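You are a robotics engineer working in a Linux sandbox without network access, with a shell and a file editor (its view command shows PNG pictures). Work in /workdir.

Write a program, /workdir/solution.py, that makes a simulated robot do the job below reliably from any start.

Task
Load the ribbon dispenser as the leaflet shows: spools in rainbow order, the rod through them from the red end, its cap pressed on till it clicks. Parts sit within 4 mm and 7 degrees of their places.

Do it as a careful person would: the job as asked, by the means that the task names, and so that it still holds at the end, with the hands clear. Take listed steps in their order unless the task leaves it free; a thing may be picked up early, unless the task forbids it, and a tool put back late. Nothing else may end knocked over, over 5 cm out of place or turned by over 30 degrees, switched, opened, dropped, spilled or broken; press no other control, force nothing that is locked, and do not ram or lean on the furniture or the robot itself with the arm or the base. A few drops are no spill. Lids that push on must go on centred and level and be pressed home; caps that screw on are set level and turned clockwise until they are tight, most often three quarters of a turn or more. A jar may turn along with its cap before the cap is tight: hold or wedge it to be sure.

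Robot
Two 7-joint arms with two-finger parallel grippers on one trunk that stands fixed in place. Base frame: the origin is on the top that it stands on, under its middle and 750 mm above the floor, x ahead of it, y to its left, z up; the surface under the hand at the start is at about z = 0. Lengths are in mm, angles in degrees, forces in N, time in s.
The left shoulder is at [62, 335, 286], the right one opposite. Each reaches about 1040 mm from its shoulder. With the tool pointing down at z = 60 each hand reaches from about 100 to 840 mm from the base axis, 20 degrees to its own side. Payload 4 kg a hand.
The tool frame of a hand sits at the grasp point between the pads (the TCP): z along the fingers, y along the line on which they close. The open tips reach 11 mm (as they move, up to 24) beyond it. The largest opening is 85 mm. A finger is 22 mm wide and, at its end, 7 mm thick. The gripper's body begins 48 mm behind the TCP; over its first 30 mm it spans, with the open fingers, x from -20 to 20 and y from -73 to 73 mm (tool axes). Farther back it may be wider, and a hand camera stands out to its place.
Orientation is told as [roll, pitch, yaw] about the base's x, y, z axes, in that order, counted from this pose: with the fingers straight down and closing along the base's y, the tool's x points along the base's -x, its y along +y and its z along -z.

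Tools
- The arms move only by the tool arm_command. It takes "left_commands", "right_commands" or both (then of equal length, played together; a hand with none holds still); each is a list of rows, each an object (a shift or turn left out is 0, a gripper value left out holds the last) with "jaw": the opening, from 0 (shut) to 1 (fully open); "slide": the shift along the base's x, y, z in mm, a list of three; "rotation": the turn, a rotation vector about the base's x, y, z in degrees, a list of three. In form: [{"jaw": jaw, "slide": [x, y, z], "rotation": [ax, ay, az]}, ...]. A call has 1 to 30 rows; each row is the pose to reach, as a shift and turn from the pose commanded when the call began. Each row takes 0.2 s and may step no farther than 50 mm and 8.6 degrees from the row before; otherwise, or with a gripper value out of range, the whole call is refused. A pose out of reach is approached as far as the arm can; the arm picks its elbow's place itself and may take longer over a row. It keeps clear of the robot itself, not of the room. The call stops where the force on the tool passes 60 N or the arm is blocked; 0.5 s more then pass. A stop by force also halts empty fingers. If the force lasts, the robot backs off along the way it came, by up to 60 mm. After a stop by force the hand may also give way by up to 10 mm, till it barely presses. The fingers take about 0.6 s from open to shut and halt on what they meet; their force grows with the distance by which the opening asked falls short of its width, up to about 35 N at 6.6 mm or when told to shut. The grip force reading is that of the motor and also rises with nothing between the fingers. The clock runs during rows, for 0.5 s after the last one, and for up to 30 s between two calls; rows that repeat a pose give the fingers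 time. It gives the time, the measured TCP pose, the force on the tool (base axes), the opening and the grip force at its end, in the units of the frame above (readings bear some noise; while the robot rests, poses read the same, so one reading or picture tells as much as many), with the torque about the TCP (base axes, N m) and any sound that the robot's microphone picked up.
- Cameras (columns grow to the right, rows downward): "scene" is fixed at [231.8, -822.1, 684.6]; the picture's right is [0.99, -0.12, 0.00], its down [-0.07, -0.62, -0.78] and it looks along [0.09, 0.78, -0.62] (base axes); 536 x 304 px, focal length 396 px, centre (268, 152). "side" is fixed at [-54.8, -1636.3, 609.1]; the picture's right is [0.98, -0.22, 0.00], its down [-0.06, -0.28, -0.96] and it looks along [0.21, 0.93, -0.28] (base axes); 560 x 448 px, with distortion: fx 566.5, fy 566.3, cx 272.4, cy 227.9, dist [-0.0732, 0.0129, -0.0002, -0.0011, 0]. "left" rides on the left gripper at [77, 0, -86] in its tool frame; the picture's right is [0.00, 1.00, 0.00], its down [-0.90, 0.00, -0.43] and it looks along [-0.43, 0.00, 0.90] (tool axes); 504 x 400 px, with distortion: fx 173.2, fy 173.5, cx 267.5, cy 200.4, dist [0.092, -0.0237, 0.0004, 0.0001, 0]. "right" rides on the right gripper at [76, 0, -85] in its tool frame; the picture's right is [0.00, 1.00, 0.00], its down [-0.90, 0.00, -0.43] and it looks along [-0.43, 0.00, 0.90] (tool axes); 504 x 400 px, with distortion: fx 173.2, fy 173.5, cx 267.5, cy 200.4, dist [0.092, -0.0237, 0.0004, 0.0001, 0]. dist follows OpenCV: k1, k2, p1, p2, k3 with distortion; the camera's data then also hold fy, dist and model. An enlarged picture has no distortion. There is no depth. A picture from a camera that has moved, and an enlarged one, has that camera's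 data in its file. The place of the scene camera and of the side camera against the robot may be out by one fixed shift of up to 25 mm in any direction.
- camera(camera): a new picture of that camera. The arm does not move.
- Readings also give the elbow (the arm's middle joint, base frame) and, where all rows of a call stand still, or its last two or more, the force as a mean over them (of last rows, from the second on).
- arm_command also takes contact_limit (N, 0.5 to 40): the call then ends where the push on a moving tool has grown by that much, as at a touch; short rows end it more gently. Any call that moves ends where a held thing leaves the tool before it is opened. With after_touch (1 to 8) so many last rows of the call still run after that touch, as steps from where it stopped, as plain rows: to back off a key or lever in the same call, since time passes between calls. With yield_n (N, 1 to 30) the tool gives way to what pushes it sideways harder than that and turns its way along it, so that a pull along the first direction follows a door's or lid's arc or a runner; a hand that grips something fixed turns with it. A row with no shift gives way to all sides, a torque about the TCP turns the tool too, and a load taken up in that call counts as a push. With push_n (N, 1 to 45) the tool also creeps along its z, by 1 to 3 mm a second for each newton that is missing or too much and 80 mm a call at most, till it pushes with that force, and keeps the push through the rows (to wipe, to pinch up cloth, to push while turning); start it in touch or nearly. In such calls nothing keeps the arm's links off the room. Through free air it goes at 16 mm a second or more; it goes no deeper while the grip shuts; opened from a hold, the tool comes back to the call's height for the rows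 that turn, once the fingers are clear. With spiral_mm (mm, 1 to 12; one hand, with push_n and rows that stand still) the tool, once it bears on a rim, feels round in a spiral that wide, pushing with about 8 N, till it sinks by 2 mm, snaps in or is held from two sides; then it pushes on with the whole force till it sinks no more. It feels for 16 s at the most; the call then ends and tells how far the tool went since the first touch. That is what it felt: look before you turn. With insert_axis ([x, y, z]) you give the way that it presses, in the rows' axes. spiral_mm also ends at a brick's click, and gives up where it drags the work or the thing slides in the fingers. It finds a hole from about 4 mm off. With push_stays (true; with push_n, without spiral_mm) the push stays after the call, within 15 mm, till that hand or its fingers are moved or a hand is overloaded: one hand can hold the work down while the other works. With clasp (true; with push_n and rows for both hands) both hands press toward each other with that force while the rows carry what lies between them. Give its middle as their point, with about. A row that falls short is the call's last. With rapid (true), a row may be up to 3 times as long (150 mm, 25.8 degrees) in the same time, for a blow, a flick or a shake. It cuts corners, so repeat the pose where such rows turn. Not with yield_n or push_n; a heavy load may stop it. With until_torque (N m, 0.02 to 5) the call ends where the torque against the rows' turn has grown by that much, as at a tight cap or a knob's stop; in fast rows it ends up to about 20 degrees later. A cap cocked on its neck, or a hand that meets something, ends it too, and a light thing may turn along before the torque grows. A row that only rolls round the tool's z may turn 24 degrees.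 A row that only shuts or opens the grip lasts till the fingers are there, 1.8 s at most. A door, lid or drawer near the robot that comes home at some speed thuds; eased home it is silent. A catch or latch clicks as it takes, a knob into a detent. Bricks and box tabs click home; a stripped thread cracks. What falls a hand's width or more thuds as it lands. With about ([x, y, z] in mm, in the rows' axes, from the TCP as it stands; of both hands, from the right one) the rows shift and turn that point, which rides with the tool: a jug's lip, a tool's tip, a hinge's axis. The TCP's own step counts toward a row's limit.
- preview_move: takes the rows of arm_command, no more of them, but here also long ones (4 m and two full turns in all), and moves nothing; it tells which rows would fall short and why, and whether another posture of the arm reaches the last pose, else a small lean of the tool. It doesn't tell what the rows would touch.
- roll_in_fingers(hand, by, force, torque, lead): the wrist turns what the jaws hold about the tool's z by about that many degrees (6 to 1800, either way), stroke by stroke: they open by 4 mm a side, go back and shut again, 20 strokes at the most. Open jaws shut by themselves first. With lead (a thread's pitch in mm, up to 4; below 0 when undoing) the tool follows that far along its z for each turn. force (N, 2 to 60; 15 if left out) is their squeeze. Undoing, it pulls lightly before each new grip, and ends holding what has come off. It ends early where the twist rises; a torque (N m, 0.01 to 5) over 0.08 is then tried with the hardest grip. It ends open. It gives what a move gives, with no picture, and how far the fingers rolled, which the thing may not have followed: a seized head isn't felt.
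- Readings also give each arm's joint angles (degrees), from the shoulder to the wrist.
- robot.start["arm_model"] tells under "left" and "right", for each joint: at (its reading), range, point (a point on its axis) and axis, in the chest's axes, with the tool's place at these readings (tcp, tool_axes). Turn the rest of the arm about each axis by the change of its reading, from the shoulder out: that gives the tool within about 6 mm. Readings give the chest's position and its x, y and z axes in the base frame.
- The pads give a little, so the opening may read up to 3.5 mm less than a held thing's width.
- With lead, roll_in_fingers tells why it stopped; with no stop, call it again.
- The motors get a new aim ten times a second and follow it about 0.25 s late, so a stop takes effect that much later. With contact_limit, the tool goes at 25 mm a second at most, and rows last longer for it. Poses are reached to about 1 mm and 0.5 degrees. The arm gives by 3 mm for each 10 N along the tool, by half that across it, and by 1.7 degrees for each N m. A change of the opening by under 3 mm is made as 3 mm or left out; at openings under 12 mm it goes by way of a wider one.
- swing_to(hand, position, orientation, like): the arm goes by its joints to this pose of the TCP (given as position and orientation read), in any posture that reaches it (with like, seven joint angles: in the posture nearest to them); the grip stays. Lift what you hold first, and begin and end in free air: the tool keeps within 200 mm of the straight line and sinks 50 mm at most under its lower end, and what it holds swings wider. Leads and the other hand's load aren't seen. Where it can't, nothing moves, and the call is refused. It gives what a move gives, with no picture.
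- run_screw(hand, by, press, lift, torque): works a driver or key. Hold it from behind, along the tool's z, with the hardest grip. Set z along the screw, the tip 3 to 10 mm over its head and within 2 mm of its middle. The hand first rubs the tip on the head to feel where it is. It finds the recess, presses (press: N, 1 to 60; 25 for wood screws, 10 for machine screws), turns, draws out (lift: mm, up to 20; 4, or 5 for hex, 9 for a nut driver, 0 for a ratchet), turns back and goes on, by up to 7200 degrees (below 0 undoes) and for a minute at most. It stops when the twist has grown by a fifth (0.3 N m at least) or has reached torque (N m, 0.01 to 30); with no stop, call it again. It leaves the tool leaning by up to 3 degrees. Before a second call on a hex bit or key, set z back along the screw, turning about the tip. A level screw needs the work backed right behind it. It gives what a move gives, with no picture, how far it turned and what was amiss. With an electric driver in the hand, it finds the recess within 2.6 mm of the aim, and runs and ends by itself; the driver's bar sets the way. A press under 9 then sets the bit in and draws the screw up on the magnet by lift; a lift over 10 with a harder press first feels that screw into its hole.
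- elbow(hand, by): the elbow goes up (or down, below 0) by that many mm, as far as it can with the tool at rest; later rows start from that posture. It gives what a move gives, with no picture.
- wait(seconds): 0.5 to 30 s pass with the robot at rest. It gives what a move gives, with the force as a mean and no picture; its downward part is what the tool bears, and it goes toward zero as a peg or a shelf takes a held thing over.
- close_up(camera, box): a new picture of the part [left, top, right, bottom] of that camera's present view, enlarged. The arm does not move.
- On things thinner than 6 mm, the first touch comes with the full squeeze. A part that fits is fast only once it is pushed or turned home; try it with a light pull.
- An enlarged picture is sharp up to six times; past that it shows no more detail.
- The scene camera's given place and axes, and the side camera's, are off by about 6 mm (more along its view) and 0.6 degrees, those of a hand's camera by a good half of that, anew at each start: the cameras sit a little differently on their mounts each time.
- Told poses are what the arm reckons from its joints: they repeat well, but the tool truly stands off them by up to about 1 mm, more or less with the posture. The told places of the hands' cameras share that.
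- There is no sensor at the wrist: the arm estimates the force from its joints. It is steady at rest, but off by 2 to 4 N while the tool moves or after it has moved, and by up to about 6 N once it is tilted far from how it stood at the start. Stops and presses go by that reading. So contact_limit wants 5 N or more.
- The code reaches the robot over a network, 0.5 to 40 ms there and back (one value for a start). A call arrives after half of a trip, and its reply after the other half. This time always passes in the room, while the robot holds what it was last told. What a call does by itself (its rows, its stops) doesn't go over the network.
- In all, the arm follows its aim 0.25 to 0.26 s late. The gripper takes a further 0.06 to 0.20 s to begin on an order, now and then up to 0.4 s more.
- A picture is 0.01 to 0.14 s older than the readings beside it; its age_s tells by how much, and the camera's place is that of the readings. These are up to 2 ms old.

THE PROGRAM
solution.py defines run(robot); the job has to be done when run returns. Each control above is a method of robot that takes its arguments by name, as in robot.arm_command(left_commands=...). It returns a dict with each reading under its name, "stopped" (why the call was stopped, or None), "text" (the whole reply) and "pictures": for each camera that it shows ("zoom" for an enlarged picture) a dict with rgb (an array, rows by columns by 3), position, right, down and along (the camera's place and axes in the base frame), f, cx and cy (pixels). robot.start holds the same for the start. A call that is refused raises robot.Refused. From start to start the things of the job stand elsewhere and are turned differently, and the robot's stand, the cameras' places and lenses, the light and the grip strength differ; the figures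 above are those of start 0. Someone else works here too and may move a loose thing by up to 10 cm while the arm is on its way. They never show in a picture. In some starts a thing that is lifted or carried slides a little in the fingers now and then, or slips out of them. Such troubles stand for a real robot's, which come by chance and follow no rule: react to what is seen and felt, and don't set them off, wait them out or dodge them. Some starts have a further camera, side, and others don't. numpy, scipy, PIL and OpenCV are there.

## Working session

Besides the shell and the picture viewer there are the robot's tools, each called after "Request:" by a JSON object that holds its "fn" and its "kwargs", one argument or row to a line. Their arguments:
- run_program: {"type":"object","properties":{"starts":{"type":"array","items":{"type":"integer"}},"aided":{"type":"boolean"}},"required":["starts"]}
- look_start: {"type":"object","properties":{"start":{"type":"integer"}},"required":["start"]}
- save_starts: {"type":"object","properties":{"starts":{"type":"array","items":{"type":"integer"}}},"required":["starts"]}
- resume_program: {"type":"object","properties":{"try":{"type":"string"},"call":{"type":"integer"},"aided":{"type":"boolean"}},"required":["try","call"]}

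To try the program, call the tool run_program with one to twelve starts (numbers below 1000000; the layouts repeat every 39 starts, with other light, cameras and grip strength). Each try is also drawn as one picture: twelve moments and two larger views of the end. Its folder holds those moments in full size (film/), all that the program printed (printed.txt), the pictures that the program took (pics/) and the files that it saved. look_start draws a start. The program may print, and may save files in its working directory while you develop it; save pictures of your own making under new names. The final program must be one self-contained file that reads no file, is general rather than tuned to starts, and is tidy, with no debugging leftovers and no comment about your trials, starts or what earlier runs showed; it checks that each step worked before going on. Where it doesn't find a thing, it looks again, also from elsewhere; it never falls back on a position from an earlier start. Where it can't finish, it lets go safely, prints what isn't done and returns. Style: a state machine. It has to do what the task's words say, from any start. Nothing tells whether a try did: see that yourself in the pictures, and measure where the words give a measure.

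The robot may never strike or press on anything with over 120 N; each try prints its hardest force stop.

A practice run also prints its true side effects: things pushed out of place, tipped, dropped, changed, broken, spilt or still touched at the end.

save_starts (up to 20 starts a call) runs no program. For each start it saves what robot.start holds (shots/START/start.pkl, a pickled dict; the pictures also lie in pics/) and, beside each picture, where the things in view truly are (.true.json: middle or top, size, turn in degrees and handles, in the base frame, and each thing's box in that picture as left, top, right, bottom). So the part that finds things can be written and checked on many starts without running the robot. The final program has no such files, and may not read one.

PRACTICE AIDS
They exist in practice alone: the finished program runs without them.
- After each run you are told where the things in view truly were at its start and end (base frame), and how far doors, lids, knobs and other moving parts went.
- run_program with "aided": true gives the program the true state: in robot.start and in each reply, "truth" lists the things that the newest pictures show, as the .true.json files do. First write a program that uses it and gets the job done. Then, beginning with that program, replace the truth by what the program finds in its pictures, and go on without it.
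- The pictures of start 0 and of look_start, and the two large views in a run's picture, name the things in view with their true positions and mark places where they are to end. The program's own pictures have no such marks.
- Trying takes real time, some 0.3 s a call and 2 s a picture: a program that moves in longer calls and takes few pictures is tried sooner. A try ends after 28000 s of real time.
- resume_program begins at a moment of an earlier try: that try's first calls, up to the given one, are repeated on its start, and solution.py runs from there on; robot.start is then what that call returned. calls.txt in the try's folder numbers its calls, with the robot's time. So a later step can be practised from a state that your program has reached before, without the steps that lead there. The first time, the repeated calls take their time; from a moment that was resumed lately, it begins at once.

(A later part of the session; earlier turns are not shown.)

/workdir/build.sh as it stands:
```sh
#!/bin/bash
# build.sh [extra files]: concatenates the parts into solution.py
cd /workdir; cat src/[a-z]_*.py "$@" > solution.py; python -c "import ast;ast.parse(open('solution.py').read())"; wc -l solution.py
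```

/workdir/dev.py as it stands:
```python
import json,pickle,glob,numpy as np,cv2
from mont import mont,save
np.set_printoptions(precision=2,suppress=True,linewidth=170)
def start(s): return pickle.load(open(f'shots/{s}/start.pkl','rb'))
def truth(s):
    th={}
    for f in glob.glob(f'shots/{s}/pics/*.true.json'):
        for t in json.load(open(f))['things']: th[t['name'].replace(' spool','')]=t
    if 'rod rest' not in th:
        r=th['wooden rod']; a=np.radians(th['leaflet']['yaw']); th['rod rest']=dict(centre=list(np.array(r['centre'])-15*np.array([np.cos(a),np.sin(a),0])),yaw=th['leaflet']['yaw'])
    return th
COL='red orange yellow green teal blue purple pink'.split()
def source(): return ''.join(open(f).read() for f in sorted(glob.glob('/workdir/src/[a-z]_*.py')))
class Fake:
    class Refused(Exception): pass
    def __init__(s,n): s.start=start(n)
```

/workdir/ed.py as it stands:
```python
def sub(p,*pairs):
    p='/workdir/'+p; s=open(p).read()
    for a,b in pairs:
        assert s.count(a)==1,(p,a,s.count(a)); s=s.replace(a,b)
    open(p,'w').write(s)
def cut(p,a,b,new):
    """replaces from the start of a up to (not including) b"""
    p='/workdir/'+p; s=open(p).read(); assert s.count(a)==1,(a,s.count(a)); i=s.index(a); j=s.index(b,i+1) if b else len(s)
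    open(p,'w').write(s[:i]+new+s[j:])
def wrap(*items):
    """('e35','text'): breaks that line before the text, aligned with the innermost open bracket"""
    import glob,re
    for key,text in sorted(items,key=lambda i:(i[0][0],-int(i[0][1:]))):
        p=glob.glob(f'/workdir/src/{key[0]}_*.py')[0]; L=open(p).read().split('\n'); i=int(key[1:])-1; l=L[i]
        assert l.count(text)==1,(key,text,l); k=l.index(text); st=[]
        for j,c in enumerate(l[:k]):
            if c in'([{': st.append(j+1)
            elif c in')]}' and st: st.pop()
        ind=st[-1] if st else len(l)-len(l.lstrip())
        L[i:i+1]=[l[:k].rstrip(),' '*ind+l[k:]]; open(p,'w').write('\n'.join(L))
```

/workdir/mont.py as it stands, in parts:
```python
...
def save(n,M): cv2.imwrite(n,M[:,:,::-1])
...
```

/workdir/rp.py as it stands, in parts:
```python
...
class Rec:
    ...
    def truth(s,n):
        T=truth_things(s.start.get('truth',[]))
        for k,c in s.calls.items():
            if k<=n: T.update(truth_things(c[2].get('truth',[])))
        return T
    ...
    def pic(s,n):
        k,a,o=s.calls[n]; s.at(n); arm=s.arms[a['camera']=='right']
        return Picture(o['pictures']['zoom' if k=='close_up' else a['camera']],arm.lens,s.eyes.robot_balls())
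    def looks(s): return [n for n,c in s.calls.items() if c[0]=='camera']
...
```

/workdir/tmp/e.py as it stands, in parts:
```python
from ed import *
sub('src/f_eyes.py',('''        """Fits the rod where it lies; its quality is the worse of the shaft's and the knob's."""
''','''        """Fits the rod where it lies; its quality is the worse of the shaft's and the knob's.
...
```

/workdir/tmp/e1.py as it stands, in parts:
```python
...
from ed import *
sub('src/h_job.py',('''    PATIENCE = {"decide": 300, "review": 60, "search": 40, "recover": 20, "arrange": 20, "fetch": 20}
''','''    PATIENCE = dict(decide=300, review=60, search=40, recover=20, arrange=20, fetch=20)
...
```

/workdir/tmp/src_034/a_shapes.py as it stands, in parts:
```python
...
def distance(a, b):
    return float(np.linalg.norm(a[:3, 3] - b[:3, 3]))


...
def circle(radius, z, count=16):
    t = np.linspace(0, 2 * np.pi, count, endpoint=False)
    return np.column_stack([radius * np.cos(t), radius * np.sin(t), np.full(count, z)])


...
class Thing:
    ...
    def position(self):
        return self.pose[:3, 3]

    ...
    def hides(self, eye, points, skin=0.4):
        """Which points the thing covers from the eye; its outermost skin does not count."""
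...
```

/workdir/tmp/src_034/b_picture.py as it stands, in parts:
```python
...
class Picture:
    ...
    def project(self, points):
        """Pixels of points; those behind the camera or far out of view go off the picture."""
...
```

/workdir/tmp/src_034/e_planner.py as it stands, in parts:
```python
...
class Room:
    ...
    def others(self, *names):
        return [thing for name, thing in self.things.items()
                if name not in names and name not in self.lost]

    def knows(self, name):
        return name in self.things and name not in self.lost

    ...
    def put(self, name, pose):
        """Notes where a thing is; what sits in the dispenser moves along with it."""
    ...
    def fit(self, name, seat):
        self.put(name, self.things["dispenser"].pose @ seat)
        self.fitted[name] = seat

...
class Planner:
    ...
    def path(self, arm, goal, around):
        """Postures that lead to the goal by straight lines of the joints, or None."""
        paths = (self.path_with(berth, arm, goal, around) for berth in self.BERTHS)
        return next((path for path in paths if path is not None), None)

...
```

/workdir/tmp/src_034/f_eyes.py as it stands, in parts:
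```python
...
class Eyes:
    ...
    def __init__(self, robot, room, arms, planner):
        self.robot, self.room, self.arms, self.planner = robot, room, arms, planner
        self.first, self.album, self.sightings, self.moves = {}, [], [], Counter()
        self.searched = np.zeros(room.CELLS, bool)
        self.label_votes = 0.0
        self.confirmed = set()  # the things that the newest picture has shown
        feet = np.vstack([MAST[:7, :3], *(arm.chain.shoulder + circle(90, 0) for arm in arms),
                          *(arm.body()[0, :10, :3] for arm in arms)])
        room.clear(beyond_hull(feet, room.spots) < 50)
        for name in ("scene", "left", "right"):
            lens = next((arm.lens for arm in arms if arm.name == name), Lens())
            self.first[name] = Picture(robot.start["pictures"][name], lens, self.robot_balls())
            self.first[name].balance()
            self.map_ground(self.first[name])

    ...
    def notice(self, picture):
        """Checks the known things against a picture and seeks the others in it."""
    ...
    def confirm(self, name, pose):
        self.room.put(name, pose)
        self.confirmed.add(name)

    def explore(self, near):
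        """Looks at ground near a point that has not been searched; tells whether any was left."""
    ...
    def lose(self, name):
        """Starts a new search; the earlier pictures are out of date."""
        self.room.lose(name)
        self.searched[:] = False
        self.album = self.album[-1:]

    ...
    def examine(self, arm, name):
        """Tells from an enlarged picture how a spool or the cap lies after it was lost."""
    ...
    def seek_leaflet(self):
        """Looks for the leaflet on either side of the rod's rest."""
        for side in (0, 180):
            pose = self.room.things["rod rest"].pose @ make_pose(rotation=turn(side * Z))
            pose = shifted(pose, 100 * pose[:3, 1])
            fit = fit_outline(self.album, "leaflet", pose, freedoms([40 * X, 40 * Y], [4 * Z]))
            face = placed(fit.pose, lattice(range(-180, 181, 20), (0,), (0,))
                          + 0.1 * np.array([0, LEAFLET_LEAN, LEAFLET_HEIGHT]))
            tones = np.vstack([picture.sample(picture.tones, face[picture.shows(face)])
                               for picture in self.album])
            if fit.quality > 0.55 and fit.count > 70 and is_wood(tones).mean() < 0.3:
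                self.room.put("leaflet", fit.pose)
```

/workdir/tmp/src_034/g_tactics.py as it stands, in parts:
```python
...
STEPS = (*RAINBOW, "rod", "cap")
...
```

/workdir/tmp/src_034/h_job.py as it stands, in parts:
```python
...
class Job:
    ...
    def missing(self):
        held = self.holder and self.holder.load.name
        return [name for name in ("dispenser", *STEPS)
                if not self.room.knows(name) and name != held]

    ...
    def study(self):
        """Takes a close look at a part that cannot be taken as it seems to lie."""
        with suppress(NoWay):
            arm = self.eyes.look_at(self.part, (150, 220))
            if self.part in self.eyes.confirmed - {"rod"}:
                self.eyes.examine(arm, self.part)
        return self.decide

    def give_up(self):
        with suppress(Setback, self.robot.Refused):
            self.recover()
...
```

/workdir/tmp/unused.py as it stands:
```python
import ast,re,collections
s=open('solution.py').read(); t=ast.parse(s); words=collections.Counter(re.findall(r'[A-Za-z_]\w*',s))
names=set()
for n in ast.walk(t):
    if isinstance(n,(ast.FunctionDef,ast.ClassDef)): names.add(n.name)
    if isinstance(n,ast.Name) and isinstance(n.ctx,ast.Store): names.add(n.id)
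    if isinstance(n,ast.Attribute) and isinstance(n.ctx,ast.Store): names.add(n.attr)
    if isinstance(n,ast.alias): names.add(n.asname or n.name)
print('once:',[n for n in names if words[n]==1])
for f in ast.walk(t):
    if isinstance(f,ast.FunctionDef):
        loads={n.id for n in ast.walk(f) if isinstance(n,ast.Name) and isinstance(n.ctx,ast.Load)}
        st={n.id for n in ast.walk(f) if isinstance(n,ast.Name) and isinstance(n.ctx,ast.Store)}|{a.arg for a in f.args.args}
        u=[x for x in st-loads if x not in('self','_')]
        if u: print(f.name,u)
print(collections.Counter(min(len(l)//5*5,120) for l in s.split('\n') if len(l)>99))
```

```bash
cd /workdir && ./build.sh devtools.py x_log.py; cat rp.py | head -50
```

```text
2770 solution.py
# offline access to a recorded run
from dev import *
import re,sys,time
exec(source()); exec(open('devtools.py').read())
class Rec:
    def __init__(s,run):
        P=pickle.load(open(f'runs/{run}/calls.pkl','rb')); s.start=P[0][1]; s.snaps=[c for c in P if c[0]=='snap']
        s.calls={}; n=0
        for c in P[1:]:
            if c[0] in('snap','refused'): continue
            n+=1
            s.calls[n]=c
        s.job=Job(s); s.arms=s.job.arms; s.eyes=s.job.eyes; s.room=s.job.room
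    class Refused(Exception): pass
    def truth(s,n):
        T=truth_things(s.start.get('truth',[]))
        for k,c in s.calls.items():
            if k<=n: T.update(truth_things(c[2].get('truth',[])))
        return T
    def restore(s,n):
        c=([c for c in s.snaps if c[1]<=n] or s.snaps[:1])[-1]
        s.room.stood=[np.zeros(3)]+[p[:3,3] for p in s.snaps[0][3].values()]; _restore(s.job,c); s.at(n)
    def at(s,n):
        for k in sorted(s.calls):
            if k<=n and 'left_position' in s.calls[k][2]: s.arms[0].take_in(s.calls[k][2])
    def pic(s,n):
        k,a,o=s.calls[n]; s.at(n); arm=s.arms[a['camera']=='right']
        return Picture(o['pictures']['zoom' if k=='close_up' else a['camera']],arm.lens,s.eyes.robot_balls())
    def looks(s): return [n for n,c in s.calls.items() if c[0]=='camera']
def overlay(p,things,covers=(),k=2,extra=None):
    im=cv2.resize(p.rgb,None,fx=k,fy=k,interpolation=cv2.INTER_CUBIC)
    for t in things:
        for q in traced(p,t,freedoms([X]),covers)[0]: cv2.circle(im,tuple(int(round(v)) for v in (q+.5)*k-.5),1,(0,255,255),-1)
    for q in (p.project(extra) if extra is not None else ()): cv2.circle(im,tuple(int(round(v)) for v in (q+.5)*k-.5),1,(255,0,255),-1)
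    return im
```

Request:
{"fn": "run_program", "kwargs": {
  "starts": [437],
  "aided": true
}}

```text
start 437: the program ran to its end; ended at 489 s after 311 calls; force stops 0; side effects: none; picture: runs/038_start437/film.png
truly, at the start (base frame, mm): ribbon dispenser middle [326.0, -54.0, 29.0], turned -77.0 degrees; red spool middle [230.0, -165.0, 11.0], turned -113.0 degrees; orange spool middle [452.0, 310.0, 11.0], turned -33.0 degrees; yellow spool middle [438.0, -311.0, 11.0], turned 54.0 degrees; green spool middle [117.0, -8.0, 11.0], turned 26.0 degrees; teal spool middle [364.0, 172.0, 11.0], turned 31.0 degrees; blue spool middle [309.0, -246.0, 11.0], turned 145.0 degrees; purple spool middle [70.0, 177.0, 11.0], turned -3.0 degrees; pink spool middle [188.0, -425.0, 11.0], turned 155.0 degrees; wooden rod middle [438.0, -28.0, 28.0], turned -167.0 degrees; end cap middle [301.0, -330.0, 13.0], turned -170.0 degrees; leaflet middle [631.0, 17.0, 133.0], turned -77.0 degrees; rod rest middle [434.0, -13.0, 15.0], turned -77.0 degrees
truly, at the end (base frame, mm): ribbon dispenser middle [275.0, -99.0, 29.0], turned -78.0 degrees; red spool middle [255.0, -6.0, 39.0], turned 12.0 degrees; orange spool middle [261.0, -32.0, 39.0], turned -168.0 degrees; yellow spool middle [267.0, -59.0, 39.0], turned 12.0 degrees; green spool middle [272.0, -86.0, 39.0], turned -168.0 degrees; teal spool middle [278.0, -112.0, 39.0], turned 12.0 degrees; blue spool middle [284.0, -140.0, 39.0], turned 12.0 degrees; purple spool middle [290.0, -168.0, 39.0], turned -168.0 degrees; pink spool middle [296.0, -195.0, 39.0], turned -168.0 degrees; wooden rod middle [274.0, -94.0, 39.0], turned -168.0 degrees; end cap middle [301.0, -330.0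, 13.0], turned -170.0 degrees; rod rest middle [435.0, -13.0, 15.0], turned -77.0 degrees; leaflet middle [631.0, 17.0, 133.0], turned -77.0 degrees; flameless candle middle [501.0, -709.0, 32.0], turned -79.0 degrees; candle cup middle [403.0, -729.0, 9.0], turned -79.0 degrees; corner post middle [456.0, -820.0, 80.0], turned 11.0 degrees
fetch (purple): stopped in row 4 (left hand): the held thing left the tool; the commanded pose is now the measured one
fetch (cap): no arm has a free way there
fetch (cap): no arm has a free way there
fetch (cap): no arm has a free way there
fetch (cap): no arm has a free way there
fetch (cap): no arm has a free way there
fetch (cap): no arm has a free way there
fetch (cap): no arm has a free way there
fetch (cap): no arm has a free way there
fetch (cap): no arm has a free way there
fetch (cap): no arm has a free way there
fetch (cap): no arm has a free way there
fetch (cap): no arm has a free way there
fetch (cap): no arm has a free way there
Not done: cap
t=489 calls=309 wall=513
peak MB 301 (-1, -1) (-1, -1) (-1, -1)
```

```bash
cd /workdir; n=$(grep -n "STATE fetch cap" runs/038_start437/log.txt | head -1 | cut -d: -f1); sed -n "$((n-6)),$((n+26))p" runs/038_start437/log.txt | cut -c1-140; grep "reach right" runs/038_start437/log.txt | cut -c1-100
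```

```text
 377.8 #215   look dis:2.1 | lost [] votes 9.1 leaf
 380.0 #217   look dis:2.1 | lost [] votes 10.1 leaf
 382.0 #219   look dis:2.4 | lost [] votes 11.1 leaf
 383.9 #221   look dis:2.6 | lost [] votes 12.1 leaf
 385.9 #223   look dis:1.9 | lost [] votes 13.1 leaf
 387.3 #225   look dis:2.0 | lost [] votes 14.1 leaf
 390.7 #228 STATE fetch cap
 390.7 #228 SETBACK no arm has a free way there
 390.7 #228 STATE untangle cap
 390.7 #228 STATE recover cap
 399.3 #231   look  | lost [] votes 14.1 leaf
 399.3 #232   look  | lost [] votes 14.1 leaf
 399.3 #232 STATE study cap
 399.3 #232 STATE fetch cap
 399.3 #232 SETBACK no arm has a free way there
 399.3 #232 STATE untangle cap
 399.3 #232 STATE recover cap
 399.3 #233   look  | lost [] votes 14.1 leaf
 399.3 #234   look  | lost [] votes 14.1 leaf
 399.3 #234 STATE study cap
 399.3 #234 STATE fetch cap
 399.3 #234 SETBACK no arm has a free way there
 399.3 #234 STATE untangle cap
 399.3 #234 STATE recover cap
 399.3 #235   look  | lost [] votes 14.1 leaf
 399.3 #236   look  | lost [] votes 14.1 leaf
 399.3 #236 STATE study cap
 399.3 #236 STATE fetch cap
 399.3 #236 SETBACK no arm has a free way there
 399.3 #236 STATE untangle cap
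 399.3 #236 STATE recover cap
 399.3 #237   look  | lost [] votes 14.1 leaf
 399.3 #238   look  | lost [] votes 14.1 leaf
  17.5 #7   reach right 0.9 [ 516.1 -373.8  211. ] [-2.3  5.6 -8. ] dq 1
  19.8 #9   reach right 1.6 [ 367.5 -186.2  211.1] [-5.6  2.3 -8. ] dq 0
  23.8 #11   reach right 1.5 [303.8  38.9 233. ] [ 4.2 -1.7 -8.9] dq 1
  67.0 #33   reach right 6.1 [443.  309.7  87. ] [ 7.5  4.4 -5. ] dq 1
  85.9 #44   reach right 4.3 [313.9   3.8 115.6] [-1.2  4.9 -8.7] dq 2
 212.3 #113   reach right 7.4 [ 313.1 -261.5   86.2] [-2.2  8.4 -5. ] dq 1
 229.4 #121   reach right 4.8 [ 337.7 -104.7  116.4] [-1.1  4.8 -8.7] dq 2
 301.3 #166   reach right 9.8 [ 199.2 -431.9   87. ] [-7.5  4.4 -5. ] dq 0
 318.4 #174   reach right 6.6 [ 345.8 -135.7  115.6] [ 1.1 -4.8 -8.7] dq 2
 329.8 #183   reach right -7.1 [356.4 -94.4 164.8] [-4.7  1.6 -8.7] dq 0
 354.6 #196   reach right -10.6 [260.2  23.  192.9] [ 1.7  1.7 -9.7] dq 2
 364.0 #200   reach right -9.6 [225.3 100.  173.6] [ 7.  -1.6 -6.9] dq 0
```

```bash
cd /workdir && cat > tmp/d437.py <<'EOF'
from rp import *
R=Rec('038_start437')
last=None
for c in R.snaps:
    p=c[3].get('cap')
    if p is not None and (last is None or np.abs(p-last).max()>2): print(c[1],c[7]['state'],c[2],p[:3,3],p[:3,2]); last=p
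EOF
./py tmp/d437.py; grep -n "cap" runs/038_start437/log.txt | head -24 | cut -c1-150
```

```text
12 arrange red [542.3 147.5  12.5] [0. 0. 1.]
2:   0.0 #0   look cap:535.0 ora:4.8 rod:4.6 tea:4.4 yel:2.8 | lost [] votes 0.4 leaf
177: 390.7 #228 STATE fetch cap
179: 390.7 #228 STATE untangle cap
180: 390.7 #228 STATE recover cap
183: 399.3 #232 STATE study cap
184: 399.3 #232 STATE fetch cap
186: 399.3 #232 STATE untangle cap
187: 399.3 #232 STATE recover cap
190: 399.3 #234 STATE study cap
191: 399.3 #234 STATE fetch cap
193: 399.3 #234 STATE untangle cap
194: 399.3 #234 STATE recover cap
197: 399.3 #236 STATE study cap
198: 399.3 #236 STATE fetch cap
200: 399.3 #236 STATE untangle cap
201: 399.3 #236 STATE recover cap
204: 399.3 #238 STATE study cap
205: 399.3 #238 STATE relocate cap
211: 423.2 #252 STATE fetch cap
213: 423.2 #252 STATE untangle cap
214: 423.2 #252 STATE recover cap
218: 430.5 #258 STATE study cap
219: 430.5 #258 STATE fetch cap
221: 430.5 #258 STATE untangle cap
```

```bash
cd /workdir && cat > tmp/d437b.py <<'EOF'
from rp import *
R=Rec('038_start437'); p=R.eyes.first['left']; q=p.project(np.array([[542.3,147.5,12.5]]))[0]; print(q,p.eye)
im=cv2.resize(p.rgb,None,fx=1.5,fy=1.5,interpolation=cv2.INTER_CUBIC); cv2.circle(im,tuple(int(v*1.5) for v in q),16,(255,0,255),1)
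from PIL import Image; Image.fromarray(im).save('tmp/v437.png')
EOF
./py tmp/d437b.py; grep -n "def hides" -A16 src/a_shapes.py | head -40
```

```text
[340.6 154.7] [466.8  -9.8 395. ]
264:    def hides(self, eye, points, skin=0.4):
265-        """Which points the thing covers from the eye; its outermost skin does not count."""
266-        eye, points = local(self.pose, eye), local(self.pose, points)
267-        hidden = np.zeros(len(points), bool)
268-        for planes in self.shape.planes:
269-            height = points @ planes[:, :3].T + planes[:, 3] + skin
270-            rate = (eye - points) @ planes[:, :3].T
271-            crossing = -height / np.where(np.abs(rate) < 1e-9, 1e-9, rate)
272-            enters = np.where(rate < 0, crossing, 0).max(axis=1)
273-            leaves = np.where(rate >= 0, crossing, 1).min(axis=1)
274-            hidden |= np.maximum(enters, 0) < np.minimum(leaves, 1)
275-        return hidden
276-
277-
```

View /workdir/tmp/v437.png

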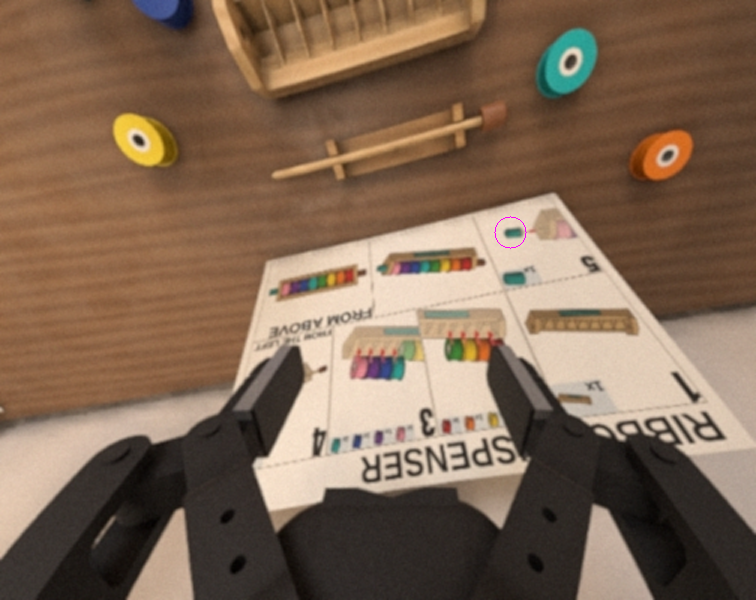

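```bash
cd /workdir && cat > tmp/e2.py <<'EOF'
import sys; sys.path.insert(0,'/workdir')
from ed import *
sub('src/f_eyes.py',('''        self.confirmed = set()  # the things that the newest picture has shown
''','''        self.confirmed = set()  # the things that the newest picture has shown
        self.seen_from = {}     # where the camera was that last showed each thing
'''),('''        self.room.put(name, pose)
        self.confirmed.add(name)
''','''        self.room.put(name, pose)
        self.confirmed.add(name)
        self.seen_from[name] = self.album[-1].eye
'''),('''                self.room.put("leaflet", fit.pose)
''','''                self.room.put("leaflet", fit.pose)
                self.discard_drawings()

    def discard_drawings(self):
        """Seeks those parts anew that were seen on the leaflet, which has drawings of them."""
        leaflet = self.room.things["leaflet"]
        for thing in self.room.others("leaflet", "rod rest", "dispenser", *self.room.fitted):
            if leaflet.hides(self.seen_from[thing.name], thing.position[None])[0]:
                self.confirmed.discard(thing.name)
                self.lose(thing.name)
'''))
sub('src/h_job.py',('''        """Takes a close look at a part that cannot be taken as it seems to lie."""
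''','''        """Takes a close look at a part that cannot be taken; if it stays unseen, seeks it anew."""
'''),('''                self.eyes.examine(arm, self.part)
        return self.decide
''','''                self.eyes.examine(arm, self.part)
        if self.part not in self.eyes.confirmed and self.visits["study", self.part] % 2 == 0:
            self.eyes.lose(self.part)
        return self.decide
'''))
EOF
./py tmp/e2.py; grep -n "room.put(\|room.fit(\|\.confirm(" src/*.py | cut -c1-130
```

```text
src/f_eyes.py:137:        self.room.put(name, pose)
src/f_eyes.py:200:            self.confirm(name, fit.pose)
src/f_eyes.py:208:            self.room.fit(name, HOMES[name])
src/f_eyes.py:218:            self.confirm(name, best.pose)
src/f_eyes.py:221:                self.room.fit(name, HOMES[name])
src/f_eyes.py:251:            self.confirm(name, fit.pose)
src/f_eyes.py:357:            self.confirm(name, fit.pose)
src/f_eyes.py:373:            self.room.put(name, best.pose @ make_pose(rotation=turn(180 * back * Z)))
src/f_eyes.py:382:            self.room.put("dispenser", pose @ make_pose(rotation=turn(180 * Z)))
src/f_eyes.py:433:        self.confirm("rod", pose)
src/f_eyes.py:436:            self.room.fit("rod", np.linalg.inv(self.room.things["dispenser"].pose) @ pose)
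src/f_eyes.py:439:            self.room.put("rod rest", aimed(middle, Z, pose[:3, 2]))
src/f_eyes.py:494:                self.room.put("leaflet", fit.pose)
src/g_tactics.py:254:        future.room.put("dispenser", site)
src/g_tactics.py:264:            future.room.fit(name, HOMES[name])
src/h_job.py:153:            self.room.put(name, shifted(self.room.home(name), PERCH * Z))
src/h_job.py:216:            self.room.put(name, arm.carried.pose)
src/h_job.py:225:            self.room.put(arm.load.name, arm.carried.pose)
src/h_job.py:256:        self.room.put(name, shifted(pose, -placed(pose, SHAPES[name].corners)[:, 2].min() * Z))
src/h_job.py:284:                    self.room.put("dispenser", arm.pose @ load.pose)
src/h_job.py:286:            self.room.put("dispenser", aimed((arm.pose @ load.pose)[:3, 3] * (1, 1, 0), Z,
src/h_job.py:331:        self.room.fit(name, HOMES[name])
src/h_job.py:406:        self.room.fit("rod", HOMES["rod"])
src/h_job.py:423:        self.room.fit("rod", HOMES["rod"])
src/h_job.py:446:        self.room.fit("cap", HOMES["cap"])
```

```bash
cd /workdir && cat > tmp/e3.py <<'EOF'
import sys; sys.path.insert(0,'/workdir')
from ed import *
sub('src/f_eyes.py',('''        for thing in self.room.others("leaflet", "rod rest", "dispenser", *self.room.fitted):
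            if leaflet.hides(self.seen_from[thing.name], thing.position[None])[0]:
                self.confirmed.discard(thing.name)
''','''        for thing in self.room.others("dispenser", *self.room.fitted):
            eye = self.seen_from.get(thing.name)
            if eye is not None and leaflet.hides(eye, thing.position[None])[0]:
                self.confirmed.discard(thing.name)
'''))
EOF
./py tmp/e3.py; awk 'length>100{print FILENAME": "FNR}' src/*.py
cat > tmp/replay_survey.py <<'EOF'
# replays the survey pictures of recorded runs, and lists parts believed far from the truth
from rp import *
for run in sys.argv[1:]:
    try: R=Rec(run)
    except Exception as e: continue
    if not R.start.get('truth') or not R.snaps or R.snaps[0][1]>30: continue
    n0=R.snaps[0][1]; out=[]
    if n0==0: continue
    od=R.eyes.discard_drawings
    def dd():
        b=set(R.room.lost); od(); out.extend('discard '+x for x in R.room.lost-b)
    R.eyes.discard_drawings=dd
    for a in R.arms: R.eyes.notice(R.eyes.first[a.name])
    for n in R.looks():
        if n<=n0: R.eyes.notice(R.pic(n))
    T=R.truth(n0)
    out+=[f'{k} off {distance(t.pose,T[k].pose):.0f}' for k,t in R.room.things.items() if k in T and k in STEPS and R.room.knows(k) and distance(t.pose,T[k].pose)>15]
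    print(run,out,'missing',R.job.missing() or '',flush=True)
EOF
ls runs | grep -E "^03[0-2]|^038" | xargs -n6 -P2 ./py tmp/replay_survey.py 2>&1 | sort | cut -c1-120
```

```text
030_start333 [] missing 
030_start340 [] missing 
030_start341 [] missing 
030_start342 [] missing 
030_start343 [] missing 
030_start344 [] missing 
030_start345 [] missing 
030_start346 [] missing 
031_start340 [] missing 
031_start346 [] missing 
031_start347 [] missing 
031_start348 [] missing 
031_start349 [] missing 
031_start350 [] missing 
031_start351 [] missing 
031_start352 [] missing ['orange', 'purple']
032_start340 [] missing 
032_start346 [] missing 
032_start347 [] missing 
032_start348 [] missing 
032_start353 [] missing 
032_start354 [] missing 
038_start437 ['discard cap'] missing 
```

```bash
cd /workdir && ./build.sh && cp solution.py tmp/solution_039.py && rm -rf tmp/src_039 && cp -r src tmp/src_039; ./py tmp/unused.py | head -2
```

```text
2690 solution.py
once: []
seek_dispenser ['_picture']
```

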